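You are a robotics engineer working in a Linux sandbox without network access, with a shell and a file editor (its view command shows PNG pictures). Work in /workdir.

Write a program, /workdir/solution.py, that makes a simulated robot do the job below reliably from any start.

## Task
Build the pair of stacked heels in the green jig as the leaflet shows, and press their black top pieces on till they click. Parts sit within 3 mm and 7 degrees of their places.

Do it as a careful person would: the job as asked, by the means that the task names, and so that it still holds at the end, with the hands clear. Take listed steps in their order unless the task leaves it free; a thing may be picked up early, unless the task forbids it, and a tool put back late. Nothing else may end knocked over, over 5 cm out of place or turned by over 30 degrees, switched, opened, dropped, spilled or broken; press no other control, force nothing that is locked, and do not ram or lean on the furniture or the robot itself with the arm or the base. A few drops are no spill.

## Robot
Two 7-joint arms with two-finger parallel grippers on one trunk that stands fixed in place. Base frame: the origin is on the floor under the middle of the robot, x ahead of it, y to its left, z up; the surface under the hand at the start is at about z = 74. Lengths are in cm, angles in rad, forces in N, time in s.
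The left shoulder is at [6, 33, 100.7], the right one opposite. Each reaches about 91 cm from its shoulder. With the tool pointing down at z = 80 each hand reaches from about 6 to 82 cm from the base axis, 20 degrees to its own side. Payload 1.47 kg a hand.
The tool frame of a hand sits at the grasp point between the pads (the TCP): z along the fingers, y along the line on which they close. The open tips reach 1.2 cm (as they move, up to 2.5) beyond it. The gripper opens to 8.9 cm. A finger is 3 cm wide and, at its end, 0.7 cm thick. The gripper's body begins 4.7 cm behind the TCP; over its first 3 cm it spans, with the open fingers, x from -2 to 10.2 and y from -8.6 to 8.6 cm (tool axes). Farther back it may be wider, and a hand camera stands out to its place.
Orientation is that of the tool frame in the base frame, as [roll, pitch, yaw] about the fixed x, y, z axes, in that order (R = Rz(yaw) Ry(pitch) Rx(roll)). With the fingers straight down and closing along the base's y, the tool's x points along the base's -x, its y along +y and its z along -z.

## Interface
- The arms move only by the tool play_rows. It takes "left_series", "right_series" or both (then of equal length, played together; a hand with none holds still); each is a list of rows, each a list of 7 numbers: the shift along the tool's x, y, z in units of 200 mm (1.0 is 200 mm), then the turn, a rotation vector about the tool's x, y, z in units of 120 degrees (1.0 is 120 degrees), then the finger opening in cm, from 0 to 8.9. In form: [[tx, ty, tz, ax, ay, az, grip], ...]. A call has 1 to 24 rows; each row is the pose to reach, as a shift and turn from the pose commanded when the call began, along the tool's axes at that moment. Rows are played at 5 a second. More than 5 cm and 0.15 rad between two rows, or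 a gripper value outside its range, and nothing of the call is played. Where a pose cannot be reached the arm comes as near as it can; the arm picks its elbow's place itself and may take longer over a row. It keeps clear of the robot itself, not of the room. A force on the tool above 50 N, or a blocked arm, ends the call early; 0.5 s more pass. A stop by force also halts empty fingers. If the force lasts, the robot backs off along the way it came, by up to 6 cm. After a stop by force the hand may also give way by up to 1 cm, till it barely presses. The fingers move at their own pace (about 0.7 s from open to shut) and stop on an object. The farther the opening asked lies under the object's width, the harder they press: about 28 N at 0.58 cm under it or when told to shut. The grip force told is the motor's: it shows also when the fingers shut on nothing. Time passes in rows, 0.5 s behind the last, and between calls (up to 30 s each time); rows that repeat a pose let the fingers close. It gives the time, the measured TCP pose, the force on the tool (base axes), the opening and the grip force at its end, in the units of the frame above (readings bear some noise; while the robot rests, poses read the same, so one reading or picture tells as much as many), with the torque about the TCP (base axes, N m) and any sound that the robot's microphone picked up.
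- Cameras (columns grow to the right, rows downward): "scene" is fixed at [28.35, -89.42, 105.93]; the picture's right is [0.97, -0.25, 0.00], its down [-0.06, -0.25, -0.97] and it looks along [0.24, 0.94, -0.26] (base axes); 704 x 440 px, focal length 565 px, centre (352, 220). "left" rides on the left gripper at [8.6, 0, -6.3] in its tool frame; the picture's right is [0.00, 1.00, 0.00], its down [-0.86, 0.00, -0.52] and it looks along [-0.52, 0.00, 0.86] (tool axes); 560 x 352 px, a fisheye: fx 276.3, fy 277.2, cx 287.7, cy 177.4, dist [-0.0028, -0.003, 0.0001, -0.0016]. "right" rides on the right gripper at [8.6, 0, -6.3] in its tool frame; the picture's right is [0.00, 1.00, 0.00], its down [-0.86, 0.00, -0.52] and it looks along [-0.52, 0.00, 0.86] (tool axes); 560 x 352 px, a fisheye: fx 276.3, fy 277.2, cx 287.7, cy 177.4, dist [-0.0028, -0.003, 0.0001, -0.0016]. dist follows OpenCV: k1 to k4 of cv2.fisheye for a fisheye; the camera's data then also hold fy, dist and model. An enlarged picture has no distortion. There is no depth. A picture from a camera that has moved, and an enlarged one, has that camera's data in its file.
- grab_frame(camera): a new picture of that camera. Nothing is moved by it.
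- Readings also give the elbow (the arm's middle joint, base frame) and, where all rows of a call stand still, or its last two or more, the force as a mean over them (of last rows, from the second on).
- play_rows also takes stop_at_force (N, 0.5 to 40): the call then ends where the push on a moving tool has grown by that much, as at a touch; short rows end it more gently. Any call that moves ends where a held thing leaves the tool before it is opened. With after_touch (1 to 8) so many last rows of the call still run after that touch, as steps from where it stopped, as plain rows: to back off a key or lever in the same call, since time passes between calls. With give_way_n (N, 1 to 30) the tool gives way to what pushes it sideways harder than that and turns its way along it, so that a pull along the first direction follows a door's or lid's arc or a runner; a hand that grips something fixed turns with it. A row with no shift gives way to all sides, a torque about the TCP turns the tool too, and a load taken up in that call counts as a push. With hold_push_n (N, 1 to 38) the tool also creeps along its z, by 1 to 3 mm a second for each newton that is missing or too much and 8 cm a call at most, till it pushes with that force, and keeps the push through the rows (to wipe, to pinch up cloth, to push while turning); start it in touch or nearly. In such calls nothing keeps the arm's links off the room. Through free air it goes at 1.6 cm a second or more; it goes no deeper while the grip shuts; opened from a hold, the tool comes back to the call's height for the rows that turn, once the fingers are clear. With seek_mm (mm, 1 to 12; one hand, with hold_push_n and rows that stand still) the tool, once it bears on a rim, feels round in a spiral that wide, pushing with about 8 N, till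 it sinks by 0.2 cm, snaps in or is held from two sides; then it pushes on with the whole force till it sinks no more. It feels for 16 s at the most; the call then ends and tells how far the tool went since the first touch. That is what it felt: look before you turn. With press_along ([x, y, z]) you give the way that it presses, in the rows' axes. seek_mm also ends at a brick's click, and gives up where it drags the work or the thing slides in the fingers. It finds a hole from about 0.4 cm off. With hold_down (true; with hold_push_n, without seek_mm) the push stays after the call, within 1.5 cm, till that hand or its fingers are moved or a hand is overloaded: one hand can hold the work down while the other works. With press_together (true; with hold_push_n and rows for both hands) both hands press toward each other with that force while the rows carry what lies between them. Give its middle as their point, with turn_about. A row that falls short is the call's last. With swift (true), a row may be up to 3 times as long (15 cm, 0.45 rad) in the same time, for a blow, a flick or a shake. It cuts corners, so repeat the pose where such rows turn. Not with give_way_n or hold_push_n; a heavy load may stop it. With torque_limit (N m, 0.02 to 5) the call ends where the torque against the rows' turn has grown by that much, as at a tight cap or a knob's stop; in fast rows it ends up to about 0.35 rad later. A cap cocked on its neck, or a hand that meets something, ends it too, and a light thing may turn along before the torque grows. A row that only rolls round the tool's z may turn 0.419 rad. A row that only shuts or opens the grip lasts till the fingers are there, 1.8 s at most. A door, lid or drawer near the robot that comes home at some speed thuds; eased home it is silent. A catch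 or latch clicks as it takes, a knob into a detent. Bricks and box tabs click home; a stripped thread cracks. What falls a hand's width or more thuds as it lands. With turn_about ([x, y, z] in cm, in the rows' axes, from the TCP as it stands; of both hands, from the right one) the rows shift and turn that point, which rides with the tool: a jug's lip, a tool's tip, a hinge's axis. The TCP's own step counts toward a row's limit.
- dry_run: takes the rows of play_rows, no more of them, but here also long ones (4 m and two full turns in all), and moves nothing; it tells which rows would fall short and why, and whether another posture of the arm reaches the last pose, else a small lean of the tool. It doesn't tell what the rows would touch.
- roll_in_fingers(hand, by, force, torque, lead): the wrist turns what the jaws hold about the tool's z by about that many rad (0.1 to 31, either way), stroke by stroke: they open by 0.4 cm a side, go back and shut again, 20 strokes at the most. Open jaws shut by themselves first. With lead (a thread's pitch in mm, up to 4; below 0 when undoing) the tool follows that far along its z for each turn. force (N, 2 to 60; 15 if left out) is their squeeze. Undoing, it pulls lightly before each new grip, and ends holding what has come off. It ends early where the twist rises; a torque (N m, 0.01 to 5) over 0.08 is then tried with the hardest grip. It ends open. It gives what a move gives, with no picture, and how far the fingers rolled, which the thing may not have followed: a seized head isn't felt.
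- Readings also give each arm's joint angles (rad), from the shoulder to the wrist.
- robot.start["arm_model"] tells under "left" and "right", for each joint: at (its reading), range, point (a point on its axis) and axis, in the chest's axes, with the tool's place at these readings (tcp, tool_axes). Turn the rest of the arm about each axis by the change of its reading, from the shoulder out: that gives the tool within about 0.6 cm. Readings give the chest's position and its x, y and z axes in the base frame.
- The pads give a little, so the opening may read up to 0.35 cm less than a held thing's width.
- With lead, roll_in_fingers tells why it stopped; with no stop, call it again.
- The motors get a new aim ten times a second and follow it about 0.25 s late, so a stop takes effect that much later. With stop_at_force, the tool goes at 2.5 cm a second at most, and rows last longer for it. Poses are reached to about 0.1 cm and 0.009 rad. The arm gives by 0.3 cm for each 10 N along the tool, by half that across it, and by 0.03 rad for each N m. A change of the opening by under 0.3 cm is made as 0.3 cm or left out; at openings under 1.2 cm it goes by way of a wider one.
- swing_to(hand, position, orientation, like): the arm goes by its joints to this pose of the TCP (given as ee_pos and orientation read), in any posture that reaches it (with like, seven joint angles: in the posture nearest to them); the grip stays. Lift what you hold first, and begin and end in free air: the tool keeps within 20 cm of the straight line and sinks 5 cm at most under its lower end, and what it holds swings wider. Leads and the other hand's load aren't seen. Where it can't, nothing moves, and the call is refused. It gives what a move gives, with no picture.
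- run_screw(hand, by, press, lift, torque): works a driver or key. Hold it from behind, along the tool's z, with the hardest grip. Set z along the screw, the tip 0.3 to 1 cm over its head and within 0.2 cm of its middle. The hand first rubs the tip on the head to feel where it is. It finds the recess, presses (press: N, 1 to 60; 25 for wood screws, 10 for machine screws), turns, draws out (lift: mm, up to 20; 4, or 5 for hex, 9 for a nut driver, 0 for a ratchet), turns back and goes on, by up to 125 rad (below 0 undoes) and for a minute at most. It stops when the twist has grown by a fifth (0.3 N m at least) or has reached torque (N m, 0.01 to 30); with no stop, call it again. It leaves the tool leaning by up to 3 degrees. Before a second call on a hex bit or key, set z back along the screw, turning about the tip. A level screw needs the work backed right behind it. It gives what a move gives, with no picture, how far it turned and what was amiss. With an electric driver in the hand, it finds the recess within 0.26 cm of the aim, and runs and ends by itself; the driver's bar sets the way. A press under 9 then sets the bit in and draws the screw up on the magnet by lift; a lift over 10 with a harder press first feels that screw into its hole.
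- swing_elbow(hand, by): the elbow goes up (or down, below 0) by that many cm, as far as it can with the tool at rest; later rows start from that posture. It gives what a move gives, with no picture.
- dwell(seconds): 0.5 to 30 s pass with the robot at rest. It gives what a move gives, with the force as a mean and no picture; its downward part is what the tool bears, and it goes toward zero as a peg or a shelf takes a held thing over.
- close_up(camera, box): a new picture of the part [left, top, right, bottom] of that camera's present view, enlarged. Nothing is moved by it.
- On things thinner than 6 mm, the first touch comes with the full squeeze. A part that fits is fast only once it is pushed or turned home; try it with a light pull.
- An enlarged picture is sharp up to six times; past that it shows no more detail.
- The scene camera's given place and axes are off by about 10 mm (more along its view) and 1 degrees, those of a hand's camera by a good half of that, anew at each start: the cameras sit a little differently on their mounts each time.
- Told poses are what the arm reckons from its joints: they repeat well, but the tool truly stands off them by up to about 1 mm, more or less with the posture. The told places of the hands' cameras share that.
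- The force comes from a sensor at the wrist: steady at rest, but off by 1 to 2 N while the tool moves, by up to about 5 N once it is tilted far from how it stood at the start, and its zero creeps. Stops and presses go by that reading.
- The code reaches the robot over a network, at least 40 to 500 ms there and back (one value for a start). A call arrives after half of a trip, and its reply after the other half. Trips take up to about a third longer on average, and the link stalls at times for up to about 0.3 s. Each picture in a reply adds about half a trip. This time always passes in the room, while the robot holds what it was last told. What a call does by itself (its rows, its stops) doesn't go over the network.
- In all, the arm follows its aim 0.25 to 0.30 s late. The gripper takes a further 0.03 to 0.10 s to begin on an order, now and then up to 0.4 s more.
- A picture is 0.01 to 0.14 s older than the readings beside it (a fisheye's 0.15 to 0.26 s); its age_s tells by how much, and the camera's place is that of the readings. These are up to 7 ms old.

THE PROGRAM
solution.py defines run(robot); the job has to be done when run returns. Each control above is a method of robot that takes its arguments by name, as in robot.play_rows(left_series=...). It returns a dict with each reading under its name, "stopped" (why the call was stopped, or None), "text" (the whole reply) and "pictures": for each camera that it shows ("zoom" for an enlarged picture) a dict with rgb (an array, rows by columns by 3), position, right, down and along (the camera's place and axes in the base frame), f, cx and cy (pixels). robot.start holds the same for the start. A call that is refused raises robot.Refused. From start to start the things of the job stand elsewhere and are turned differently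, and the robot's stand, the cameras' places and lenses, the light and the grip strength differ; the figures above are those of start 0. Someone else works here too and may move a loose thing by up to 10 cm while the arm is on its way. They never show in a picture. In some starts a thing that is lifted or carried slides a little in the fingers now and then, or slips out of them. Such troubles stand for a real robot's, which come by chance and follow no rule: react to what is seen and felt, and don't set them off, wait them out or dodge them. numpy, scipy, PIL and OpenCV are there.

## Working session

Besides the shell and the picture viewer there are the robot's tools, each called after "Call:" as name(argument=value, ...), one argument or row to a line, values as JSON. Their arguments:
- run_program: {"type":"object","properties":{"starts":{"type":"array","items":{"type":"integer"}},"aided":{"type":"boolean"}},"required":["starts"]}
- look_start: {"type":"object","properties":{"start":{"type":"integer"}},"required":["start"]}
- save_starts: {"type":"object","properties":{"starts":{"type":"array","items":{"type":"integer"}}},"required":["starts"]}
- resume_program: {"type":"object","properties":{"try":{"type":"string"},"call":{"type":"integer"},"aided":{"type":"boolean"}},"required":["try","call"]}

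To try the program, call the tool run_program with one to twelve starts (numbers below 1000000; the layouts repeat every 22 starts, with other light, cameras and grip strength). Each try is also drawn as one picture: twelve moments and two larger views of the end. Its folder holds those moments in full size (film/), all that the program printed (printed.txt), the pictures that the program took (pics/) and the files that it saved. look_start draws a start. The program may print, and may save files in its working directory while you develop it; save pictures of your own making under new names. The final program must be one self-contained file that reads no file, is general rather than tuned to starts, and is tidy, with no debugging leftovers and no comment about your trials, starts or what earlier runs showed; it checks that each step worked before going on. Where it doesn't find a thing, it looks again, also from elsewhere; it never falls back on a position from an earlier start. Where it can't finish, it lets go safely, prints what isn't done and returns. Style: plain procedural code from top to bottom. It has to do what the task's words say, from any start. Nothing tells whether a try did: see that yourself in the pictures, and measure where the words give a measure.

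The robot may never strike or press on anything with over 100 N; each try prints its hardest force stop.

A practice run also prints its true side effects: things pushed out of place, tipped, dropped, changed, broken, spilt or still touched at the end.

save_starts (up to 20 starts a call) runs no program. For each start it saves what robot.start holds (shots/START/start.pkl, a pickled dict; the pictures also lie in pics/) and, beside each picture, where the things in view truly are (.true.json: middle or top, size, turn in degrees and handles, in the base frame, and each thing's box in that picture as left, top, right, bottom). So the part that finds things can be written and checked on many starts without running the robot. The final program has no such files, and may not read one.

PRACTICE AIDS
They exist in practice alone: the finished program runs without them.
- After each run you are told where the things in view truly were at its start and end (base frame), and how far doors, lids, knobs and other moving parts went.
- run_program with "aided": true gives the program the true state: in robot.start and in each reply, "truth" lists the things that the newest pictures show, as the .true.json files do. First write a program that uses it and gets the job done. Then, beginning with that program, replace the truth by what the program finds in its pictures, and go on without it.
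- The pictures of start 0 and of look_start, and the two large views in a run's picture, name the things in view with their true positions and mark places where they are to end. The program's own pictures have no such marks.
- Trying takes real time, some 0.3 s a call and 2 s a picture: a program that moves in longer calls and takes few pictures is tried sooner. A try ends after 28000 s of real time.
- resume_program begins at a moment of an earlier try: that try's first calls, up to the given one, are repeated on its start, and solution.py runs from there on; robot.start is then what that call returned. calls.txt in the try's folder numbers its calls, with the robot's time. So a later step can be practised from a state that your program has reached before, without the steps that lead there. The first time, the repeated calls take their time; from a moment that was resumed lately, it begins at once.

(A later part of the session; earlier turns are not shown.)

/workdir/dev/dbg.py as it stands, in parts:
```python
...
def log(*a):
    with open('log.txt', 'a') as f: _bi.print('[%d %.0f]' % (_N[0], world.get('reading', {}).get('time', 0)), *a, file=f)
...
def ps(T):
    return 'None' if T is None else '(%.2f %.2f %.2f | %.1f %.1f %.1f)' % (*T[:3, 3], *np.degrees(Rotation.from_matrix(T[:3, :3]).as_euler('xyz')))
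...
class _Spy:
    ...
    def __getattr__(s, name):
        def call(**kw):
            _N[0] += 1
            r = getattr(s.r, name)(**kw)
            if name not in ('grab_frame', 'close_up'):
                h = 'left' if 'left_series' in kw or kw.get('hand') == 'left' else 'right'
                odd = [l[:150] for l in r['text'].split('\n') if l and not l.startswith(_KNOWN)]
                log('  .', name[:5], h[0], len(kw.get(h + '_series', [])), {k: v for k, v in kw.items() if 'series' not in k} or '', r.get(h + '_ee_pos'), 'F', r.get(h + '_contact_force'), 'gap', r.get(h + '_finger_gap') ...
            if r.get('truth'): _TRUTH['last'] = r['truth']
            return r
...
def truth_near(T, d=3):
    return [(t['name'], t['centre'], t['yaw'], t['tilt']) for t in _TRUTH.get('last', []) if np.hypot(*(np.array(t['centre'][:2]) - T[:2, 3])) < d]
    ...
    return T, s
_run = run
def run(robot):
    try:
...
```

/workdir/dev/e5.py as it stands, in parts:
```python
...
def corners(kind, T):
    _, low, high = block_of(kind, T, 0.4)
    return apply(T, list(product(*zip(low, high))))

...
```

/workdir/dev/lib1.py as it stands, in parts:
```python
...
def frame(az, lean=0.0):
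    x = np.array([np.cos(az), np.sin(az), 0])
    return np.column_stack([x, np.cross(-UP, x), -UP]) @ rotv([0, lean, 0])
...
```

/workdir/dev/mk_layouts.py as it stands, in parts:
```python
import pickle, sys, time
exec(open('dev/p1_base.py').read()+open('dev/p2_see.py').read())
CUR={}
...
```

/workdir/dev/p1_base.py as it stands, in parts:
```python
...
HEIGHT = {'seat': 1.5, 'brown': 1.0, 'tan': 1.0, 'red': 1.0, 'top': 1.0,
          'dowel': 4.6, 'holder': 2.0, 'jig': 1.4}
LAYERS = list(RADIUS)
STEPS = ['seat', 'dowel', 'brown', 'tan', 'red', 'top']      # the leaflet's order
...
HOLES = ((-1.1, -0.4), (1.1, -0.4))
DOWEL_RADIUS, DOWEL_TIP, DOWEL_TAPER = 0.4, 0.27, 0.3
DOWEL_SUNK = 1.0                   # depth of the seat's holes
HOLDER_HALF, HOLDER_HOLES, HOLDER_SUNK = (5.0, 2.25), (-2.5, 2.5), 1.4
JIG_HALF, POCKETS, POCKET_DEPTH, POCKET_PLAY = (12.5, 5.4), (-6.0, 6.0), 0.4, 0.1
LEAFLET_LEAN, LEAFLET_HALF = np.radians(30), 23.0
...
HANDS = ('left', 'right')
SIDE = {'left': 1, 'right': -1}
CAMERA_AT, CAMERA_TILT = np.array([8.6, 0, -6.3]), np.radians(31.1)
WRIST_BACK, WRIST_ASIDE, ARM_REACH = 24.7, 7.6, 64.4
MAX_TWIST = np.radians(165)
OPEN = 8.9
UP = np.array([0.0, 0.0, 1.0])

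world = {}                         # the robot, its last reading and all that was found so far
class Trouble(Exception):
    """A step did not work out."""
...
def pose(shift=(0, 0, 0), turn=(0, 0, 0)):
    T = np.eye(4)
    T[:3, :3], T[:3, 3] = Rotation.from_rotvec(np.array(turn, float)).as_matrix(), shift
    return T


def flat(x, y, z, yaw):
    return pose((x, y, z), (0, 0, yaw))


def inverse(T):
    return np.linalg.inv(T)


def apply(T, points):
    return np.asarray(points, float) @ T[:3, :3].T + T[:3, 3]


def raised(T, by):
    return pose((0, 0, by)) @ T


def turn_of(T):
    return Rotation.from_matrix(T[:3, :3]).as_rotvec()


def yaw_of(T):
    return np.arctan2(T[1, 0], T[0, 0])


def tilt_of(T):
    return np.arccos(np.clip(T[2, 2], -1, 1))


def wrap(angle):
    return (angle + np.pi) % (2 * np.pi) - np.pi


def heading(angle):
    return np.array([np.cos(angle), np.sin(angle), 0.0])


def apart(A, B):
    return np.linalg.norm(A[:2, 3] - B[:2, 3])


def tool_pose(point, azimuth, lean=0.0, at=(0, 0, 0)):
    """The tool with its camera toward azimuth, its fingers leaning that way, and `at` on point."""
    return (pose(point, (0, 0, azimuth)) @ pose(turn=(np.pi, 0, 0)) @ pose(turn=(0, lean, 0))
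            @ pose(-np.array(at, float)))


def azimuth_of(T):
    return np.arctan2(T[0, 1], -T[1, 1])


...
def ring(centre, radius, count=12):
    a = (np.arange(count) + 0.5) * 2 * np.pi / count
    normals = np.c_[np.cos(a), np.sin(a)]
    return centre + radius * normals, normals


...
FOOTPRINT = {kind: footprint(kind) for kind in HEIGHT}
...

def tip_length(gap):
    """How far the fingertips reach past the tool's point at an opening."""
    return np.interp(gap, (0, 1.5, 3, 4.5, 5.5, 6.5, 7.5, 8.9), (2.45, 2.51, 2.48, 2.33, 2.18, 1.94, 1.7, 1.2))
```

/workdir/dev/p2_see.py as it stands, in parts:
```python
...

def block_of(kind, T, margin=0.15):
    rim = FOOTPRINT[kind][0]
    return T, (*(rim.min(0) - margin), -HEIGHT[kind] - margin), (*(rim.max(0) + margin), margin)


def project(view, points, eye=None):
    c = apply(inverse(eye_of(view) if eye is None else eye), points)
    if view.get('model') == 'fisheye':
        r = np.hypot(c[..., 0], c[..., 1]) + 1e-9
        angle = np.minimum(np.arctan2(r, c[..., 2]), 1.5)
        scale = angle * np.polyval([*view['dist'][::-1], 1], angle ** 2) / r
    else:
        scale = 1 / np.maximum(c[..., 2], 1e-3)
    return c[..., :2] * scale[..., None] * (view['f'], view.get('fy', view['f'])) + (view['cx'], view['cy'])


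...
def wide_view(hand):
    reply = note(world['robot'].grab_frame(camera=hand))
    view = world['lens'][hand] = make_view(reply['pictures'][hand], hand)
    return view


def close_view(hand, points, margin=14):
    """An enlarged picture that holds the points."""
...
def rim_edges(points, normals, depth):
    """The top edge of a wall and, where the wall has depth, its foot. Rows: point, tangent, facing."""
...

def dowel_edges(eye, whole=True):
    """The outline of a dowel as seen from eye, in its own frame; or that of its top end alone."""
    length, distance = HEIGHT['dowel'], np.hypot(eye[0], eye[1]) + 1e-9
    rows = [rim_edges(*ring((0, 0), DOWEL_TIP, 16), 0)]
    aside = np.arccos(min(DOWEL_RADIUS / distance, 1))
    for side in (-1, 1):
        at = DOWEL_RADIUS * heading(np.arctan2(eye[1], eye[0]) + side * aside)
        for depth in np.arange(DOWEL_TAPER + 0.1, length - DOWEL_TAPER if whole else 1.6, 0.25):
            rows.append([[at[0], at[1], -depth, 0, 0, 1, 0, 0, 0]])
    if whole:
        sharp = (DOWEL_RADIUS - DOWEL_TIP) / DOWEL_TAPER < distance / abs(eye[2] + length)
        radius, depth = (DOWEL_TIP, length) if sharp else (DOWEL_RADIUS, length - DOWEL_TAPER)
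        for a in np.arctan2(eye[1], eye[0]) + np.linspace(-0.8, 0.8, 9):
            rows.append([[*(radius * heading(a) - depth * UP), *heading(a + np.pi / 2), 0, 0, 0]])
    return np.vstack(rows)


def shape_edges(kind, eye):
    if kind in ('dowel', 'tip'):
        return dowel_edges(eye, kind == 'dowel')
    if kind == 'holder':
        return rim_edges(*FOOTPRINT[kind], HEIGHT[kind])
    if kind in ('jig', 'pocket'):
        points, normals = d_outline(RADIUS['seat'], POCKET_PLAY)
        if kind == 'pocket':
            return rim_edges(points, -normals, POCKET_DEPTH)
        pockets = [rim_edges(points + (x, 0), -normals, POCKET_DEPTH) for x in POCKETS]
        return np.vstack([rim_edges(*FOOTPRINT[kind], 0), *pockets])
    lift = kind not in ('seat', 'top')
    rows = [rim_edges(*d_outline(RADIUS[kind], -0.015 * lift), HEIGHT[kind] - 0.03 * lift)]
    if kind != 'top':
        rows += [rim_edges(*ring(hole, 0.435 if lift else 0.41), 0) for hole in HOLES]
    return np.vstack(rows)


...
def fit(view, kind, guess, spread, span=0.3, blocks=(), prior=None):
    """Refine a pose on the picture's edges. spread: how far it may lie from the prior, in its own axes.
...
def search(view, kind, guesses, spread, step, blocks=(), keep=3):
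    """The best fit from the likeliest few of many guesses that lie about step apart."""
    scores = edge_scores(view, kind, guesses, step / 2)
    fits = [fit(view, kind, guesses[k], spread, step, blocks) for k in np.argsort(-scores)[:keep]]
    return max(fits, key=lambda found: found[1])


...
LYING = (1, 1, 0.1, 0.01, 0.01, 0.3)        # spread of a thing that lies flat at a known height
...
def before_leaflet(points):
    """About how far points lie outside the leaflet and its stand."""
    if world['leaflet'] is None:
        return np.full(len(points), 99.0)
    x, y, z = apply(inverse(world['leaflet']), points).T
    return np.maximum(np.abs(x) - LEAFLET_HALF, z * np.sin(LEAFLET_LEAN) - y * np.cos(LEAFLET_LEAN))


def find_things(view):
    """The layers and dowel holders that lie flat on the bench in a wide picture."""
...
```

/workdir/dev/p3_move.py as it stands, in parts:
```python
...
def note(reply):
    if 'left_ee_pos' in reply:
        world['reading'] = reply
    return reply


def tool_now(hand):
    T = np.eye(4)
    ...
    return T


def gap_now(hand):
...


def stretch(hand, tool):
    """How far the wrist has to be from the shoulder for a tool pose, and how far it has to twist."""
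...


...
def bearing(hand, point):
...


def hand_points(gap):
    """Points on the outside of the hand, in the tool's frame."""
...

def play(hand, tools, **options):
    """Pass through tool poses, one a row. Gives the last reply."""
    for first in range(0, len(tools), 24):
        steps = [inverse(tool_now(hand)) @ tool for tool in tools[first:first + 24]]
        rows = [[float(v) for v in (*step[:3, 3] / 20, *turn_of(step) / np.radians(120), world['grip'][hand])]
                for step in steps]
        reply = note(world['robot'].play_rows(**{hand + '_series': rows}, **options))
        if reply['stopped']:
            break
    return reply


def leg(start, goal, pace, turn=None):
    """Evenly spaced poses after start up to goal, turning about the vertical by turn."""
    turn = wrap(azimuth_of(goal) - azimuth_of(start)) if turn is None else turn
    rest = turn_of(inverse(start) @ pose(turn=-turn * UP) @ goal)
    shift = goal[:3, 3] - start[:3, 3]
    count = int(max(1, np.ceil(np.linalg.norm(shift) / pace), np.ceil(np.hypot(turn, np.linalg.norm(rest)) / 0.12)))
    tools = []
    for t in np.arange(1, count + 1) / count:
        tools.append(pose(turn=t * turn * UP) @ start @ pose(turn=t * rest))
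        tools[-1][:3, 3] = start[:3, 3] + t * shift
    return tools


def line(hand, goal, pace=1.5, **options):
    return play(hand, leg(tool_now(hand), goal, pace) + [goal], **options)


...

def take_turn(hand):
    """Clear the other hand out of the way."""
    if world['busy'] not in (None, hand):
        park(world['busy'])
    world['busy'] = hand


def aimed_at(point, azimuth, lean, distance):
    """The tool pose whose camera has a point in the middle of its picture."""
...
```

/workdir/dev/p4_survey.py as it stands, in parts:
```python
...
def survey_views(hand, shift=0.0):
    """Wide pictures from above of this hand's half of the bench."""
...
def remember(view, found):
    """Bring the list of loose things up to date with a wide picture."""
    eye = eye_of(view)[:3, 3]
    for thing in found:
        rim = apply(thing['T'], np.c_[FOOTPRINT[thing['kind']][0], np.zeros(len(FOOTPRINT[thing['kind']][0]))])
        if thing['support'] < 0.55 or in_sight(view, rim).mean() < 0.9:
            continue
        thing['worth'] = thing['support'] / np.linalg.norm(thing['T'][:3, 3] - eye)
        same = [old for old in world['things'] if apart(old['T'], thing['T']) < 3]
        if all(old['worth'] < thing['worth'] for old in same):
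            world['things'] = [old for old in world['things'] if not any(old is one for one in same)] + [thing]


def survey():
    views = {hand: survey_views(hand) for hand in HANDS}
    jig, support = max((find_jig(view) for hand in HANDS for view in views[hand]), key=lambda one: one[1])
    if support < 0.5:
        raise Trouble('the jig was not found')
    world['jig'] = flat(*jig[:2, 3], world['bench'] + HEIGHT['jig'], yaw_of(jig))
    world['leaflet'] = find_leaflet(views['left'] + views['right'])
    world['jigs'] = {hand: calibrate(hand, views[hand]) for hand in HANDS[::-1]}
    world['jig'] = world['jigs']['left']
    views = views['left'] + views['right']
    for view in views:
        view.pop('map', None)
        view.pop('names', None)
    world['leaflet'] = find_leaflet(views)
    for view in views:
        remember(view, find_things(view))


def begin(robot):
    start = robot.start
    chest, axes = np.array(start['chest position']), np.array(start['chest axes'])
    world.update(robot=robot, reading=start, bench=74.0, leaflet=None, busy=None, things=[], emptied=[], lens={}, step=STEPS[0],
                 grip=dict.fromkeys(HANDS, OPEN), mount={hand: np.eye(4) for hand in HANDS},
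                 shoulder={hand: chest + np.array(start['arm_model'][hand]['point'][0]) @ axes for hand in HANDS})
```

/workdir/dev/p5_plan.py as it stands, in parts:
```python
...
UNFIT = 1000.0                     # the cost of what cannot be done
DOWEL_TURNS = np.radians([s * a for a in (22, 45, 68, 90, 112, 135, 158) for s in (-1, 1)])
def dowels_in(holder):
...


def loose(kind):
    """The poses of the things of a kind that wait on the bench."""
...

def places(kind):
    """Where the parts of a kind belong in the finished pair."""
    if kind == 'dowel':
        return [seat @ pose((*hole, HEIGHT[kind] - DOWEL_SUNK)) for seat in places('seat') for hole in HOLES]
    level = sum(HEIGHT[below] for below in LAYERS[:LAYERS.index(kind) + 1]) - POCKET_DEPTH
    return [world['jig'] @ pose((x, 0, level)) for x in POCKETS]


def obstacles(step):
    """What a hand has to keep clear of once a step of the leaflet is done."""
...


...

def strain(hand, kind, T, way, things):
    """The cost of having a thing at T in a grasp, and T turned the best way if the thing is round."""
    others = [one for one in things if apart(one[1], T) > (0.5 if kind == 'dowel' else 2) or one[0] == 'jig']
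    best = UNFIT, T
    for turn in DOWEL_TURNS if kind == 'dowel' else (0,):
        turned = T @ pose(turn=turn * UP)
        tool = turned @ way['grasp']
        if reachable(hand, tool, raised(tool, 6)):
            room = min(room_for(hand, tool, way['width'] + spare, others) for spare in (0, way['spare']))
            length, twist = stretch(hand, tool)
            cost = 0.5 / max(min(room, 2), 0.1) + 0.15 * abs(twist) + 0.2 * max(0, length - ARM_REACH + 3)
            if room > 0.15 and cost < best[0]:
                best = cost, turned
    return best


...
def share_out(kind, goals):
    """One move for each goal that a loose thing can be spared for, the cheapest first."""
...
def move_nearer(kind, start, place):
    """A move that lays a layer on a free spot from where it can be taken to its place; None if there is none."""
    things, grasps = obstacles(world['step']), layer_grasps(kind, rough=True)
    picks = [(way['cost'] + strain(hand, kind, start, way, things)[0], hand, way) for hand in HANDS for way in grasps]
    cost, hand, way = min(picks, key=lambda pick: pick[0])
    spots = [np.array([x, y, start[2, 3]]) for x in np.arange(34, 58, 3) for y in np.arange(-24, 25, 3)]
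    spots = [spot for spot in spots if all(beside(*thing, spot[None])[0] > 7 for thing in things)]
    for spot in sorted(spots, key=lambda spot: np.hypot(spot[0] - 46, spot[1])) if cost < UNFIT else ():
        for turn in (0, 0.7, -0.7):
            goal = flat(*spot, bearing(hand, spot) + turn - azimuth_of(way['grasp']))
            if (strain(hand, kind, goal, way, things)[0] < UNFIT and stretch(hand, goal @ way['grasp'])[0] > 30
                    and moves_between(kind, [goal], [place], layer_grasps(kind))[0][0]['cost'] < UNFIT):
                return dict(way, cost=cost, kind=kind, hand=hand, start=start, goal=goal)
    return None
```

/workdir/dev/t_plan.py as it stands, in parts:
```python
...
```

View /tmp/a.png

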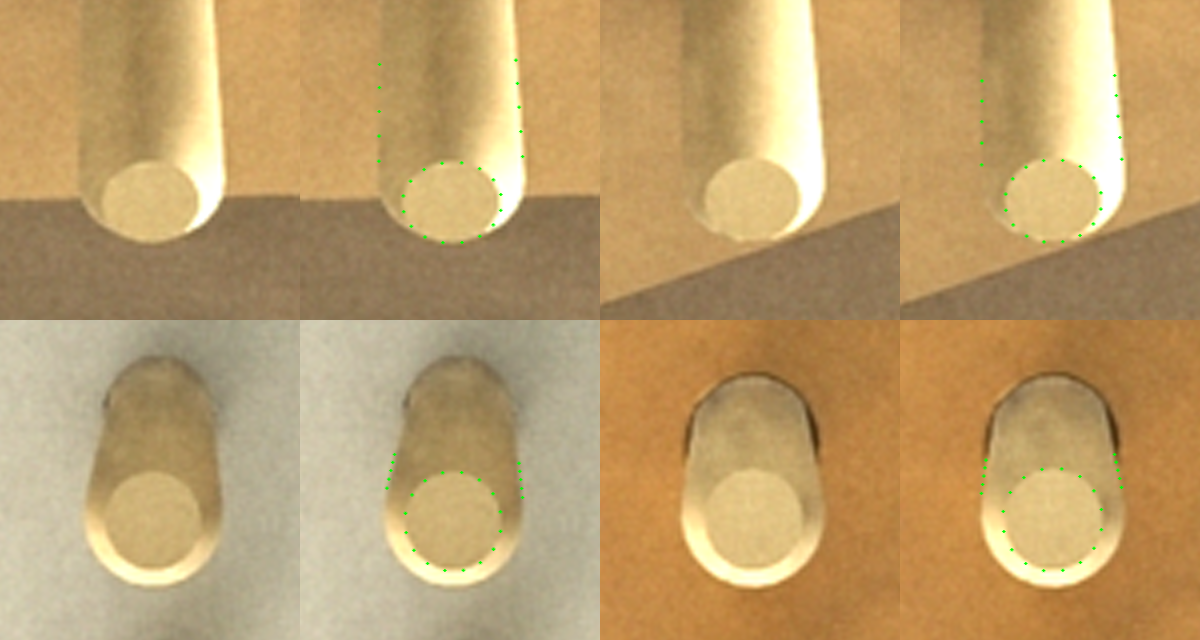

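```bash
cd /workdir; python3 - <<'E'
import re
def sub(f, a, b, n=1):
    s=open(f).read(); assert a in s, (f,a); open(f,'w').write(s.replace(a,b) if n==0 else s.replace(a,b,n))
def between(f, a, b, new):
    s=open(f).read(); i=s.index(a); j=s.index(b,i+1); open(f,'w').write(s[:i]+new+s[j:])
f='dev/p1_base.py'
sub(f,"'jig': 1.4}","'jig': 1.5}")
sub(f,"0.4, 0.27, 0.3\nDOWEL_SUNK = 1.0 ","0.4, 0.275, 0.13\nDOWEL_SUNK = 1.1 ")
sub(f,"(-6.0, 6.0), 0.4, 0.1","(-6.0, 6.0), 0.5, 0.1")
sub(f,"OPEN = 8.9\n","OPEN = 8.9\nCARRY = 7.5                        # height above the bench that clears the holders and the heels\n")
sub(f,"def tip_length(gap):",'''def corners(kind, T, margin=0.0):
    """The corners of the box round a thing."""
    rim = FOOTPRINT[kind][0]
    low, high = np.r_[rim.min(0), -HEIGHT[kind]] - margin, np.r_[rim.max(0), 0] + margin
    return apply(T, list(product(*zip(low, high))))


def tip_length(gap):''')
f='dev/p2_see.py'
between(f,"def block_of(","def project(",'''def block_of(kind, T, margin=0.15):
    box = corners(kind, np.eye(4), margin)
    return T, box[0], box[-1]


''')
between(f,"def dowel_edges(","def shape_edges(",'''def dowel_edges(eye, whole):
    """The outline of a dowel as seen from eye, in its own frame; or that of its top end alone."""
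    length, distance, toward = HEIGHT['dowel'], np.hypot(eye[0], eye[1]) + 1e-9, np.arctan2(eye[1], eye[0])
    rows = []
    for side in (-1, 1):
        at = DOWEL_RADIUS * heading(toward + side * np.arccos(min(DOWEL_RADIUS / distance, 1)))
        for depth in np.arange(0.25, length - 0.2 if whole else 1.6, 0.27):
            rows.append([[at[0], at[1], -depth, 0, 0, 1, 0, 0, 0]])
    for end, out in ((0, 1), (-length, -1))[:1 + whole]:
        beyond = out * (eye[2] - end)
        steep = abs(beyond) * (DOWEL_RADIUS - DOWEL_TIP) > distance * DOWEL_TAPER
        radius, z = (DOWEL_RADIUS, end - out * DOWEL_TAPER) if steep else (DOWEL_TIP, end)
        if beyond > 0:
            rows.append(rim_edges(*ring((0, 0), DOWEL_TIP, 16), 0) + np.eye(9)[2] * end)
        if steep or beyond <= 0:
            for a in toward + np.pi * (beyond > 0) + np.linspace(-1, 1, 9):
                rows.append([[*(radius * heading(a) + z * UP), *heading(a + np.pi / 2), 0, 0, 0]])
    return np.vstack(rows)


''')
f='dev/p3_move.py'
between(f,"def play(","def leg(",'''def play(hand, tools, **options):
    """Pass through tool poses, one a row. Gives the last reply.

    Rows count from the commanded pose, which no reading tells: it is tracked in world['aim']."""
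    for first in range(0, len(tools), 24):
        batch = tools[first:first + 24]
        rows = [[float(v) for v in (*step[:3, 3] / 20, *turn_of(step) / np.radians(120), world['grip'][hand])]
                for step in inverse(world['aim'][hand]) @ np.array(batch)]
        reply = note(world['robot'].play_rows(**{hand + '_series': rows}, **options))
        off = inverse(batch[-1]) @ tool_now(hand)
        share = 1 if reply['stopped'] else max(0.25, 1 - 0.07 / (np.linalg.norm(off[:3, 3]) + 1e-9))
        world['aim'][hand] = batch[-1] @ pose(share * off[:3, 3], share * turn_of(off))
        if reply['stopped']:
            break
    return reply


''')
between(f,"def line(","def take_turn(",'''def through(hand, stages, **options):
    """Go along straight lines; stages: the pose that each ends at, and the length of its rows."""
    tools = [world['aim'][hand]]
    for goal, pace in stages:
        tools += leg(tools[-1], goal, pace)
    return play(hand, tools[1:] + tools[-1:], **options)


def body_of(hand):
    """Points on the outside of the hand and its load, in the tool's frame."""
    load = world['load']
    if load and load['hand'] == hand:
        return np.vstack([hand_points(load['width']), corners(load['kind'], inverse(load['grasp']))])
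    return hand_points(world['grip'][hand])


def drawn_in(hand, tool):
    """The pose, pulled toward the shoulder till it is in reach and clear of the leaflet."""
    body = body_of(hand)
    for _ in range(100):
        if stretch(hand, tool)[0] <= ARM_REACH + 0.1 and before_leaflet(apply(tool, body)).min() > 0.5:
            break
        tool = pose(-0.3 * heading(bearing(hand, tool[:3, 3]))) @ tool
    return tool


def lifted(hand, tool):
    """The pose, raised till the hand and its load are over the tops of all things."""
    return raised(tool, max(0, world['bench'] + CARRY - apply(tool, body_of(hand))[:, 2].min()))


def travel(hand, goal):
    """Go up, over the tops of all things and down to a pose."""
    start = world['aim'][hand]
    last_joint = SIDE[hand] * world['reading'][hand + '_joint angles'][6]
    twist = last_joint + wrap(stretch(hand, start)[1] - last_joint)
    about = stretch(hand, goal)[1] - twist + bearing(hand, goal[:3, 3]) - bearing(hand, start[:3, 3])
    turn = about + wrap(azimuth_of(goal) - azimuth_of(start) - about)
    over_start, over_goal = lifted(hand, start), lifted(hand, goal)
    way = leg(start, over_start, 1.0) + [over_start]
    way += [drawn_in(hand, lifted(hand, tool)) for tool in leg(over_start, over_goal, 3.0, turn)]
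    reply = through(hand, [(tool, 4.0) for tool in way] + [(goal, 1.5)])
    if np.linalg.norm(tool_now(hand)[:3, 3] - goal[:3, 3]) > 0.8:
        raise Trouble('the %s hand did not get where it was sent (%s)' % (hand, reply['stopped']))


def set_grip(hand, opening):
    world['grip'][hand] = float(np.clip(opening, 0, OPEN))
    play(hand, [world['aim'][hand]] * 3)


def lower(hand, level, force, pace):
    """Sink straight down to a height unless something pushes back. Gives how far above it the tool stays."""
    aim = world['aim'][hand]
    through(hand, [(raised(aim, level - aim[2, 3]), pace)], stop_at_force=force)
    return tool_now(hand)[2, 3] - level


def park(hand):
    travel(hand, tool_pose((36, 46 * SIDE[hand], world['bench'] + 24), 0.5 * SIDE[hand]))
    if world['busy'] == hand:
        world['busy'] = None


''')
f='dev/p4_survey.py'
sub(f,"step=STEPS[0],","step=STEPS[0], load=None,")
sub(f,"for hand in HANDS})\n","for hand in HANDS})\n    world['aim'] = {hand: tool_now(hand) for hand in HANDS}\n")
sub(f,"        if all(old['worth'] < thing['worth'] for old in same):","        if all(old['worth'] < thing['worth'] if old['kind'] == thing['kind'] else old['support'] < thing['support']\n               for old in same):")
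sub(f,"def survey():",'''def look_down(hand):
    view = wide_view(hand)
    remember(view, find_things(view))


def survey():''')
f='dev/p5_plan.py'
sub(f,"def places(kind):\n    \"\"\"Where the parts of a kind belong in the finished pair.\"\"\"","def places(kind):\n    \"\"\"Where the parts of a kind belong in the finished pair.\"\"\"")
sub(f,"return dict(way, cost=cost, kind=kind, hand=hand, start=start, goal=goal)","return dict(way, cost=cost, kind=kind, hand=hand, start=start, goal=goal, place=None)")
E
cat > dev/p6_handle.py <<'E'
# ---------------------------------------------------------------- taking
def forget(kind, T):
    world['things'] = [thing for thing in world['things'] if thing['kind'] != kind or apart(thing['T'], T) > 1.5]


def enlist(kind, T, support):
    forget(kind, T)
    world['things'].append(dict(kind=kind, T=T, support=support, worth=support / 10))


def on_bench(kind, T):
    """The pose, made level if the thing lies flat on the bench."""
    if tilt_of(T) < 0.05 and abs(T[2, 3] - HEIGHT[kind] - world['bench']) < 0.35:
        return flat(*T[:2, 3], world['bench'] + HEIGHT[kind], yaw_of(T))
    return T


def find_again(hand, kind, T):
    """Measure a loose thing from just above it. If it is not there any more, the list learns of it."""
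    listed, known = kind, T
    if kind == 'dowel':
        listed, known = 'holder', min(loose('holder'), key=lambda holder: apart(holder, T))
    wide = wide_view(hand)
    found = find_things(wide)
    guess = min([thing['T'] for thing in found if thing['kind'] == listed and apart(thing['T'], known) < 3] or [known],
                key=lambda one: apart(one, known))
    view = close_view(hand, np.vstack([corners(listed, guess, 0.5), corners(kind, T, 0.5)]))
    seen, support = fit(view, listed, guess, LYING, 0.4)
    forget(listed, known)
    if support > 0.6:
        enlist(listed, on_bench(listed, seen), support)
    remember(wide, found)
    turn = wrap((1 + (listed == 'holder')) * (yaw_of(seen) - yaw_of(known)))
    if support <= 0.6 or apart(seen, known) > 1 or abs(turn) > 0.25:
        raise Trouble('a %s is not where it was' % listed)
    if kind != 'dowel':
        return on_bench(kind, seen)
    hole = min(dowels_in(seen), key=lambda one: apart(one, T))
    tip, support = fit(view, 'tip', flat(*hole[:3, 3], yaw_of(T)), (0.1, 0.1, 0.05, 0.02, 0.02, 0.01))
    if support < 0.5:
        world['emptied'].append(T)
        raise Trouble('a hole of the holder is empty')
    return flat(*tip[:2, 3], T[2, 3], yaw_of(T))


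def holds(move):
    return abs(gap_now(move['hand']) - move['width']) < 0.45


def take(move):
    """Pinch a loose thing and make it the hand's load."""
    hand, kind = move['hand'], move['kind']
    take_turn(hand)
    world['grip'][hand] = move['width'] + move['spare']
    above = move['start'] @ move['grasp']
    travel(hand, drawn_in(hand, lifted(hand, above)))
    T = find_again(hand, kind, move['start'])
    tool = T @ move['grasp']
    if strain(hand, kind, T, move, obstacles(world['step']), (0,))[0] >= UNFIT:
        raise Trouble('something now lies in the way to a %s' % kind)
    through(hand, [(lifted(hand, tool), 1.5), (raised(tool, 1.2), 0.5), (tool, 0.2)], stop_at_force=5)
    if np.linalg.norm(tool_now(hand)[:3, 3] - tool[:3, 3]) > 0.3:
        raise Trouble('the fingers met something on their way down to a %s' % kind)
    set_grip(hand, move['width'] - 0.8)
    if not holds(move):
        set_grip(hand, move['width'] + move['spare'])
        raise Trouble('the fingers did not close on the %s' % kind)
    forget(kind, T)
    if kind == 'dowel':
        world['emptied'].append(T)
    world['load'] = move


def let_go(move):
    """Open the fingers and rise straight up."""
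    hand = move['hand']
    set_grip(hand, move['width'] + move['spare'])
    world['load'] = None
    aim = world['aim'][hand]
    through(hand, [(raised(aim, 1.5), 0.5), (lifted(hand, raised(aim, 6)), 1.5)])


def measure_load(view, move):
    """Bring the grasp up to date with how the load really sits in the fingers. Gives the load's pose."""
    kind, tool, axes = move['kind'], view['tool'], np.abs(move['grasp'][:3, :3])
    held = inverse(move['grasp'])
    best = fit(view, kind, tool @ held, np.r_[axes @ (0.2, 0.1, 0.06), axes @ (0.01, 0.015, 0.02)])
    if best[1] < 0.7:
        pivot = pose((0, 0, tip_length(move['width']) - 0.6))
        guesses = [tool @ pose((x, 0, z)) @ pivot @ pose(turn=(0, turn, 0)) @ inverse(pivot) @ held
                   for x in np.arange(-1.2, 1.3, 0.3) for z in np.arange(-0.3, 1.3, 0.3) for turn in np.arange(-0.4, 0.41, 0.08)]
        slid = search(view, kind, guesses, np.r_[axes @ (0.5, 0.1, 0.5), axes @ (0.03, 0.1, 0.05)], 0.3, keep=8)
        best = max(best, (slid[0], slid[1] - 0.04), key=lambda one: one[1])
    if best[1] < 0.5:
        raise Trouble('the %s cannot be made out in the fingers' % kind)
    move['grasp'] = inverse(best[0]) @ tool
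    return best[0]


def lay_down(move, T):
    """Set the load down on the bench at a free spot."""
    hand, kind = move['hand'], move['kind']
    tool = T @ move['grasp']
    travel(hand, lifted(hand, tool))
    through(hand, [(raised(tool, 1.5), 0.5), (raised(tool, -0.4), 0.15)], stop_at_force=4)
    let_go(move)
    enlist(kind, T, 0.6)


# ---------------------------------------------------------------- placing
NUDGES = [(0, 0), (0, 0), (0.1, 0), (-0.1, 0), (0, 0.1), (0, -0.1), (0.18, 0.06), (-0.18, -0.06), (0, 0)]


def as_seen_by(hand, T):
    """A place in the jig as this hand's own calibration has it."""
    return world['jigs'][hand] @ inverse(world['jig']) @ T


def measure_place(view, move, load):
    """Where the load has to go, from what it goes into: the pocket, the seat or the pair of dowels."""
    kind, hand = move['kind'], move['hand']
    goal = as_seen_by(hand, move['goal'])
    seat = min((as_seen_by(hand, T) for T in places('seat')), key=lambda T: apart(T, goal))
    pins = [T for T in (as_seen_by(hand, T) for T in places('dowel')) if apart(T, seat) < 2]
    hidden, level = [block_of(kind, load)], (0.3, 0.3, 0.04, 0.003, 0.003, 0.04)
    if kind == 'seat':
        found, support = fit(view, 'pocket', raised(seat, POCKET_DEPTH - HEIGHT['seat']), level, 0.4, hidden)
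    else:
        below = 'seat' if kind == 'dowel' else LAYERS[LAYERS.index(kind) - 1]
        guess = min((as_seen_by(hand, T) for T in places(below)), key=lambda T: apart(T, goal))
        others = [block_of('dowel', T, 0.1) for T in pins if apart(T, goal) > 0.5]
        found, support = fit(view, below, guess, level, 0.4, hidden + others)
    if support < 0.5:
        raise Trouble('the place for a %s cannot be made out' % kind)
    if kind == 'dowel':
        hole = min((apply(found, (*hole, 0)) for hole in HOLES), key=lambda p: apart(pose(p), goal))
        return flat(*hole[:2], goal[2, 3], yaw_of(goal))
    if kind != 'seat':
        tips = [fit(view, 'tip', flat(*apply(found, (*hole, 0))[:2], pins[0][2, 3], 0), (0.08, 0.08, 0.04, 0.01, 0.01, 0.01),
                    0.2, hidden + [block_of(below, found, 0)]) for hole in HOLES]
        if min(support for _, support in tips) > 0.55:
            first, second = (T[:3, 3] for T, _ in tips)
            turn = wrap(np.arctan2(*(second - first)[1::-1]) - yaw_of(found))
            found = flat(*(first + second) / 2, yaw_of(found) + turn / 2) @ pose((0, -HOLES[0][1], 0))
    return flat(*found[:2, 3], goal[2, 3], yaw_of(found))


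def entry(kind):
    """How far above its place a part first meets what it goes into."""
    if kind in ('seat', 'dowel'):
        return POCKET_DEPTH if kind == 'seat' else DOWEL_SUNK
    return places('dowel')[0][2, 3] - places(kind)[0][2, 3] + HEIGHT[kind]


def line_up(move):
    """Hold the load beside its place, where the camera sees both, and measure them. Gives the place."""
    hand, kind = move['hand'], move['kind']
    tool = move['goal'] @ move['grasp']
    travel(hand, drawn_in(hand, lifted(hand, pose(-5 * heading(azimuth_of(tool))) @ tool)))
    if not holds(move):
        raise Trouble('the %s has left the fingers' % kind)
    seat = min(places('seat'), key=lambda T: apart(T, move['goal']))
    view = close_view(hand, np.vstack([corners(kind, tool_now(hand) @ inverse(move['grasp']), 1.0),
                                       corners('seat', seat, 0.3), corners(kind, move['goal'])]))
    return measure_place(view, move, measure_load(view, move))


def feel_in(move, goal):
    """Lower the load into its place, giving way at each touch. Tells whether it went in."""
    hand, kind = move['hand'], move['kind']
    tool, depth = goal @ move['grasp'], entry(kind)
    stages = [(lifted(hand, tool), 0.5), (raised(tool, depth + 0.45), 0.5)]
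    through(hand, stages, stop_at_force=5)
    if np.linalg.norm((tool_now(hand) - stages[-1][0])[:3, 3]) > 0.3 or not holds(move):
        return False
    left = lower(hand, tool[2, 3] + depth - 0.45, 3.5, 0.1) + depth - 0.45
    if kind == 'top':
        return abs(left - depth) < 0.3 or left < depth
    if left > depth - 0.25 and kind != 'seat':
        left = lower(hand, tool[2, 3] + depth - 0.45, 6, 0.1) + depth - 0.45
    if left > depth - 0.25:
        return False
    for force in (5, 7, 9):
        left = lower(hand, tool[2, 3] - 0.1, force, 0.2) - 0.1
        if left < 0.2:
            break
    return holds(move)


def push_till_click(hand, limit):
    """Press down with growing force. Tells whether a click was heard."""
    start, zero = tool_now(hand), world['reading'][hand + '_contact_force'][2]
    for _ in range(16):
        aim, now = world['aim'][hand], tool_now(hand)
        goal = raised(aim, -0.2)
        reply = play(hand, leg(aim, goal, 0.1) + [goal] * 2)
        if not reply['stopped']:
            world['aim'][hand] = goal
        if 'heard:' in reply['text'] and 'snap' in reply['text'].split('heard:')[1]:
            return True
        if reply['stopped'] or reply[hand + '_contact_force'][2] - zero > limit or start[2, 3] - now[2, 3] > 0.9:
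            break
    return False


def ease_off(hand):
    """Take the load off the arm without drawing the tool back."""
    for _ in range(2):
        play(hand, [raised(tool_now(hand), 0.05)] * 2)


def check(hand, kind, goal):
    """Look whether a part sits in its place. Gives its pose, or None if it is not seen, and the verdict."""
    view = close_view(hand, corners(kind, goal, 1.0))
    if kind == 'dowel':
        T, support = fit(view, 'tip', goal, (0.06, 0.06, 0.5, 0.03, 0.03, 0.01), 0.4)
    else:
        pins = [block_of('dowel', T, 0.15) for T in places('dowel')] if kind not in ('seat', 'top') else []
        fits = [fit(view, kind, raised(goal, up), (0.3, 0.3, 0.4, 0.06, 0.06, 0.06), 0.4, pins) for up in (0, 0.5)]
        T, support = max(fits, key=lambda one: one[1])
    off = inverse(goal) @ T
    return (T if support > 0.5 else None), (support > 0.5 and np.linalg.norm(off[:3, 3]) < 0.3 and tilt_of(off) < 0.045
                                            and abs(yaw_of(off)) < 0.08)


def put(move):
    """Bring the load into its place in the jig, let go of it and look whether it sits."""
    hand, kind = move['hand'], move['kind']
    for nudge in NUDGES:
        goal = line_up(move)
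        shift = flat(0, 0, 0, azimuth_of(goal @ move['grasp']))[:3, :2] @ nudge
        if feel_in(move, pose(shift) @ goal):
            break
    else:
        raise Trouble('a %s does not go into its place' % kind)
    clicked = kind == 'top' and push_till_click(hand, 38)
    if kind == 'top':
        ease_off(hand)
    let_go(move)
    T, sits = check(hand, kind, goal)
    log('placed', kind, sits, clicked, ps(goal), ps(T), truth_near(goal, 1.5))
    if not sits:
        raise Trouble('a %s does not sit in its place' % kind)


E
python3 - <<'E'
f='/workdir/dev/p5_plan.py'
s=open(f).read()
s=s.replace("def strain(hand, kind, T, way, things):","def strain(hand, kind, T, way, things, turns=DOWEL_TURNS):").replace("for turn in DOWEL_TURNS if kind","for turn in turns if kind")
open(f,'w').write(s)
E
cat > dev/p9_main.py <<'E'
# ---------------------------------------------------------------- the job
def look_for(kind, count, near):
    """Look over the bench, first round a point, till that many loose things of a kind are known."""
    hand = world['busy'] or 'right'
    take_turn(hand)
    world['grip'][hand] = OPEN
    if near is not None:
        travel(hand, drawn_in(hand, aimed_at((*near[:2], world['bench']), bearing(hand, near), CAMERA_TILT, 30)))
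        look_down(hand)
    for shift, side in product((0, 6), sorted(HANDS, key=lambda side: side != hand)):
        if len(loose(kind)) >= count:
            return
        world['emptied'] = []
        for view in survey_views(side, shift):
            remember(view, find_things(view))


def carry_out(move):
    log('=====', move['kind'], move['hand'], '%.1f' % move['cost'], ps(move['start']), ps(move['goal']), ps(move['grasp']), 'relocate' if move['place'] is None else '')
    try:
        take(move)
        if move['place'] is None:
            lay_down(move, move['goal'])
        else:
            put(move)
        return True
    except Trouble as trouble:
        log('TROUBLE', trouble, [t for t in _TRUTH.get('last', []) if t['tilt'] > 2])
        hand = move['hand']
        world['near'] = tool_now(hand)[:3, 3]
        if world['load'] and holds(move):
            raise
        if world['load']:
            world['load'] = None
            travel(hand, drawn_in(hand, aimed_at((*world['near'][:2], world['bench']), bearing(hand, world['near']), CAMERA_TILT, 30)))
            wide_view(hand)
            log('DROPPED', [t for t in _TRUTH.get('last', [])])
        if 'sit' in str(trouble): raise
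        return False


def do_step(kind):
    world['step'] = kind
    goals = places(kind)
    for _ in range(len(goals) + 8):
        if len(loose(kind)) < len(goals):
            look_for(kind, len(goals), world.get('near'))
        moves = share_out(kind, goals)
        if not moves:
            raise Trouble('no %s was found' % kind)
        move = moves[0] if moves[0]['cost'] < UNFIT else kind != 'dowel' and move_nearer(kind, moves[0]['start'], moves[0]['place'])
        if not move:
            raise Trouble('a %s cannot be reached' % kind)
        if carry_out(move):
            goals = [T for T in goals if T is not move['place']]
        if not goals:
            return
    raise Trouble('the %s step failed too often' % kind)


def gather():
    """Bring the layers nearer that no hand can take straight to the jig, while the way to them is free."""
    for kind in LAYERS:
        for move in share_out(kind, places(kind)):
            nearer = move['cost'] >= UNFIT and move_nearer(kind, move['start'], move['place'])
            if nearer:
                carry_out(nearer)


def run(robot):
    begin(robot)
    try:
        survey()
        for h in HANDS: log('mount', h, ps(world['mount'][h]), 'jig', ps(world['jigs'][h]))
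        gather()
        for kind in STEPS:
            do_step(kind)
        log('DONE')
    except Trouble as trouble:
        log('GAVE UP', trouble)
    for hand in HANDS:
        park(hand)
E
python3 - <<'E'
f='/workdir/dev/dbg.py'
s=open(f).read()
s=s.replace("odd = [l[:150] for l","odd = [l.replace('the force on the tool changed by as much as was asked', 'touch')[:(45 if 'as was asked' in l else 200)] for l")
s=s.replace("_run = run\n",'''_ml = measure_load; _mp = measure_place; _fi = feel_in
def measure_load(view, move):
    g = move['grasp']
    try: return _ml(view, move)
    finally: log('load', move['kind'], ps(g @ inverse(move['grasp'])), ['%.2f' % f[2] for f in view['fits']], truth_near(view['tool'] @ inverse(move['grasp']), 1.0))
def measure_place(view, move, load):
    n = len(view['fits'])
    try: return _mp(view, move, load)
    finally: log('place', [(f[0], ps(f[1])[:20], '%.2f' % f[2]) for f in view['fits'][n:]])
def feel_in(move, goal):
    ok = _fi(move, goal); log('feel', move['kind'], ok, (tool_now(move['hand']) - goal @ move['grasp'])[:3, 3]); return ok
_run = run
''')
open(f,'w').write(s)
E
dev/build.sh; python3 dev/t_plan.py 4 8 | cut -c1-200
```

```text
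4 6s se r180/0:3.0 | se [r-90/20:3.0] | do r69/0:1.1 | do r69/0:1.1 | do l-67/10:2.2 | do l-67/10:2.4 | br r180/0:0.9 | br l0/0:0.9 | ta r180/0:1.2 | ta l0/0:1.4 | re l180/0:0.9 | re r0/0:1.0 | to r0/
8 6s se r0/0:3.1 | se r0/0:3.1 | do r68/0:1.1 | do r68/0:1.1 | do l-68/0:1.1 | do l-112/0:1.6 | br r0/0:1.1 | br r180/0:1.1 | ta l90/0:1.6 | ta [r-90/30:3.8] | re r0/0:0.9 | re r180/0:1.0 | to l180/0:
```

Call:
run_program(
  starts=[0,1,2,3,4,5,6,7,8,9,10,11],
  aided=true,
)

```text
start 0: the program ran to its end; ended at 197 s after 81 calls; force stops 0; side effects: none; picture: runs/009_start0/film.png
truly, at the start (base frame, cm): heel seat middle [77.3, 2.4, 74.7], turned -59.0 degrees; heel dowel middle [71.9, 25.6, 76.9], turned -61.0 degrees; heel dowel middle [74.3, 21.2, 76.9], turned -61.0 degrees; heel lift middle [35.1, 12.8, 74.5], turned 114.0 degrees; heel lift middle [39.7, 29.0, 74.5], turned 135.0 degrees; heel lift middle [39.7, 3.1, 74.5], turned -145.0 degrees; heel seat middle [49.0, -31.6, 74.7], turned -109.0 degrees; heel dowel middle [62.2, -22.0, 76.9], turned -57.0 degrees; heel dowel middle [65.0, -26.1, 76.9], turned -57.0 degrees; heel lift middle [42.0, -15.3, 74.5], turned 136.0 degrees; heel lift middle [64.8, -38.1, 74.5], turned -131.0 degrees; heel lift middle [49.3, -43.2, 74.5], turned -79.0 degrees; top piece middle [48.7, 45.1, 74.5], turned 101.0 degrees; top piece middle [78.8, -23.6, 74.5], turned 53.0 degrees; dowel holder middle [73.1, 23.4, 75.0], turned -61.0 degrees; dowel holder middle [63.6, -24.1, 75.0], turned -57.0 degrees
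truly, at the end (base frame, cm): heel seat middle [77.3, 2.4, 74.7], turned -59.0 degrees; heel dowel middle [71.9, 25.6, 76.9], turned -61.0 degrees; heel dowel middle [74.3, 21.2, 76.9], turned -61.0 degrees; heel lift middle [35.1, 12.8, 74.5], turned 114.0 degrees; heel lift middle [39.7, 29.0, 74.5], turned 135.0 degrees; heel lift middle [39.7, 3.1, 74.5], turned -145.0 degrees; heel seat middle [51.0, -10.2, 74.7], turned -94.0 degrees; heel dowel middle [62.2, -22.0, 76.9], turned -57.0 degrees; heel dowel middle [65.0, -26.1, 76.9], turned -57.0 degrees; heel lift middle [42.0, -15.3, 74.5], turned 136.0 degrees; heel lift middle [64.8, -38.1, 74.5], turned -131.0 degrees; heel lift middle [49.3, -43.2, 74.5], turned -79.0 degrees; top piece middle [48.7, 45.1, 74.5], turned 101.0 degrees; top piece middle [78.8, -23.6, 74.5], turned 53.0 degrees; dowel holder middle [63.6, -24.1, 75.0], turned -57.0 degrees

    ~~~~~~^^^^^^^^^^^^^^^^^^^^^^^^^^^^^^^^^^^^^^^^^^^^^^^^^^^^^^^^^^^^^^^^^^^^^^^^^^^^^^^
  File "solution.py", line 627, in travel
    raise Trouble('the %s hand did not get where it was sent (%s)' % (hand, reply['stopped']))
<run_path>.Trouble: the right hand did not get where it was sent (stopped in row 10 (right hand): the held thing left the tool; the commanded pose is now the measured one)

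start 1: the program ran to its end; ended at 287 s after 109 calls; force stops 0; side effects: none; picture: runs/009_start1/film.png
truly, at the start (base frame, cm): heel seat middle [74.3, -17.3, 74.7], turned 113.0 degrees; heel dowel middle [74.1, 10.7, 76.9], turned -61.0 degrees; heel dowel middle [76.6, 6.3, 76.9], turned -61.0 degrees; heel lift middle [48.1, -2.0, 74.5], turned -159.0 degrees; heel lift middle [55.8, 7.1, 74.5], turned -11.0 degrees; heel lift middle [79.3, -6.2, 74.5], turned 102.0 degrees; heel seat middle [53.3, -40.6, 74.7], turned -71.0 degrees; heel dowel middle [65.8, -32.7, 76.9], turned -67.0 degrees; heel dowel middle [67.8, -37.3, 76.9], turned -67.0 degrees; heel lift middle [79.2, -27.4, 74.5], turned 86.0 degrees; heel lift middle [48.4, -29.5, 74.5], turned 151.0 degrees; heel lift middle [75.9, -52.2, 74.5], turned 171.0 degrees; top piece middle [40.4, 7.3, 74.5], turned -74.0 degrees; top piece middle [77.6, -40.9, 74.5], turned -80.0 degrees; dowel holder middle [66.8, -35.0, 75.0], turned -67.0 degrees; dowel holder middle [75.3, 8.5, 75.0], turned -61.0 degrees
truly, at the end (base frame, cm): heel seat middle [61.2, -9.0, 75.7], turned -90.0 degrees; heel dowel middle [74.1, 10.7, 76.9], turned -61.0 degrees; heel dowel middle [76.6, 6.3, 76.9], turned -61.0 degrees; heel lift middle [48.1, -2.0, 74.5], turned -159.0 degrees; heel lift middle [55.8, 7.1, 74.5], turned -11.0 degrees; heel lift middle [79.3, -6.2, 74.5], turned 102.0 degrees; heel seat middle [61.3, -21.0, 75.7], turned -89.0 degrees; heel dowel middle [60.9, -22.1, 77.7], turned 0.0 degrees; heel dowel middle [61.1, -19.7, 78.8], turned 0.0 degrees; heel lift middle [79.2, -27.4, 74.5], turned 86.0 degrees; heel lift middle [48.4, -29.5, 74.5], turned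 151.0 degrees; top piece middle [40.4, 7.3, 74.5], turned -74.0 degrees; top piece middle [77.6, -40.9, 74.5], turned -80.0 degrees; dowel holder middle [66.8, -34.9, 75.0], turned -67.0 degrees

start 2: the simulator could not run this start; take another

start 3: the simulator could not run this start; take another

start 4: the simulator could not run this start; take another

start 5: the simulator could not run this start; take another

start 6: the program ran to its end; ended at 333 s after 116 calls; force stops 0; side effects: none; picture: runs/009_start6/film.png
truly, at the start (base frame, cm): heel seat middle [46.1, -9.9, 74.7], turned 49.0 degrees; heel dowel middle [74.8, 27.2, 76.9], turned -80.0 degrees; heel dowel middle [75.7, 22.3, 76.9], turned -80.0 degrees; heel lift middle [67.0, 43.0, 74.5], turned -26.0 degrees; heel lift middle [80.2, 11.0, 74.5], turned -39.0 degrees; heel lift middle [56.3, 22.7, 74.5], turned -166.0 degrees; heel seat middle [74.7, -39.4, 74.7], turned 54.0 degrees; heel dowel middle [76.8, -19.6, 76.9], turned -108.0 degrees; heel dowel middle [75.3, -24.4, 76.9], turned -108.0 degrees; heel lift middle [58.5, -37.8, 74.5], turned 61.0 degrees; heel lift middle [78.1, 1.8, 74.5], turned -147.0 degrees; heel lift middle [46.4, -29.8, 74.5], turned -75.0 degrees; top piece middle [65.4, 17.1, 74.5], turned -178.0 degrees; top piece middle [55.0, -28.7, 74.5], turned -10.0 degrees; dowel holder middle [75.2, 24.8, 75.0], turned -80.0 degrees
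truly, at the end (base frame, cm): heel seat middle [66.3, 1.1, 75.7], turned -90.0 degrees; heel dowel middle [65.9, 0.0, 77.7], turned 0.0 degrees; heel dowel middle [75.7, 22.4, 76.9], turned -80.0 degrees; heel lift middle [67.0, 43.0, 74.5], turned -26.0 degrees; heel lift middle [80.2, 11.0, 74.5], turned -39.0 degrees; heel lift middle [56.3, 22.7, 74.5], turned -166.0 degrees; heel seat middle [66.3, -11.0, 75.7], turned -90.0 degrees; heel dowel middle [76.8, -19.6, 76.9], turned -108.0 degrees; heel dowel middle [65.8, -12.1, 77.7], turned -44.0 degrees; heel lift middle [58.5, -37.8, 74.5], turned 61.0 degrees; heel lift middle [42.9, 0.0, 74.5], turned -139.0 degrees; heel lift middle [46.4, -29.8, 74.5], turned -75.0 degrees; top piece middle [65.4, 17.1, 74.5], turned -178.0 degrees; top piece middle [55.0, -28.7, 74.5], turned -10.0 degrees

start 7: the simulator could not run this start; take another

start 8: the simulator could not run this start; take another

start 9: the simulator could not run this start; take another

start 10: the simulator could not run this start; take another

start 11: the program ran to its end; ended at 346 s after 123 calls; force stops 0; side effects: none; picture: runs/009_start11/film.png
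truly, at the start (base frame, cm): heel seat middle [72.0, 21.0, 74.7], turned -101.0 degrees; heel dowel middle [60.6, 9.8, 76.9], turned -84.0 degrees; heel dowel middle [61.1, 4.8, 76.9], turned -84.0 degrees; heel lift middle [73.0, 3.7, 74.5], turned 155.0 degrees; heel lift middle [48.4, 7.2, 74.5], turned -150.0 degrees; heel lift middle [42.4, -11.9, 74.5], turned 72.0 degrees; heel seat middle [33.2, -24.5, 74.7], turned 55.0 degrees; heel dowel middle [74.4, -36.7, 76.9], turned -122.0 degrees; heel dowel middle [71.8, -40.9, 76.9], turned -122.0 degrees; heel lift middle [47.2, -21.1, 74.5], turned 112.0 degrees; heel lift middle [37.5, -44.3, 74.5], turned 162.0 degrees; heel lift middle [63.7, -51.5, 74.5], turned 36.0 degrees; top piece middle [47.2, 30.8, 74.5], turned 124.0 degrees; top piece middle [46.0, -35.2, 74.5], turned 103.0 degrees; dowel holder middle [60.8, 7.3, 75.0], turned -84.0 degrees
truly, at the end (base frame, cm): heel seat middle [61.3, -9.1, 75.7], turned -90.0 degrees; heel dowel middle [60.8, -8.0, 77.7], turned -136.0 degrees; heel dowel middle [61.1, 4.8, 76.9], turned -84.0 degrees; heel lift middle [73.0, 3.7, 74.5], turned 155.0 degrees; heel lift middle [48.4, 7.2, 74.5], turned -150.0 degrees; heel lift middle [42.4, -11.9, 74.5], turned 72.0 degrees; heel seat middle [61.2, -21.1, 75.7], turned -90.0 degrees; heel dowel middle [74.4, -36.8, 76.9], turned -122.0 degrees; heel dowel middle [60.8, -10.2, 77.7], turned -44.0 degrees; heel lift middle [47.2, -21.1, 74.5], turned 112.0 degrees; heel lift middle [37.5, -44.3, 74.5], turned 162.0 degrees; heel lift middle [63.7, -51.5, 74.5], turned 36.0 degrees; top piece middle [47.2, 30.8, 74.5], turned 124.0 degrees; top piece middle [46.0, -35.2, 74.5], turned 103.0 degrees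; dowel holder middle [73.0, -38.9, 75.0], turned -122.0 degrees
```

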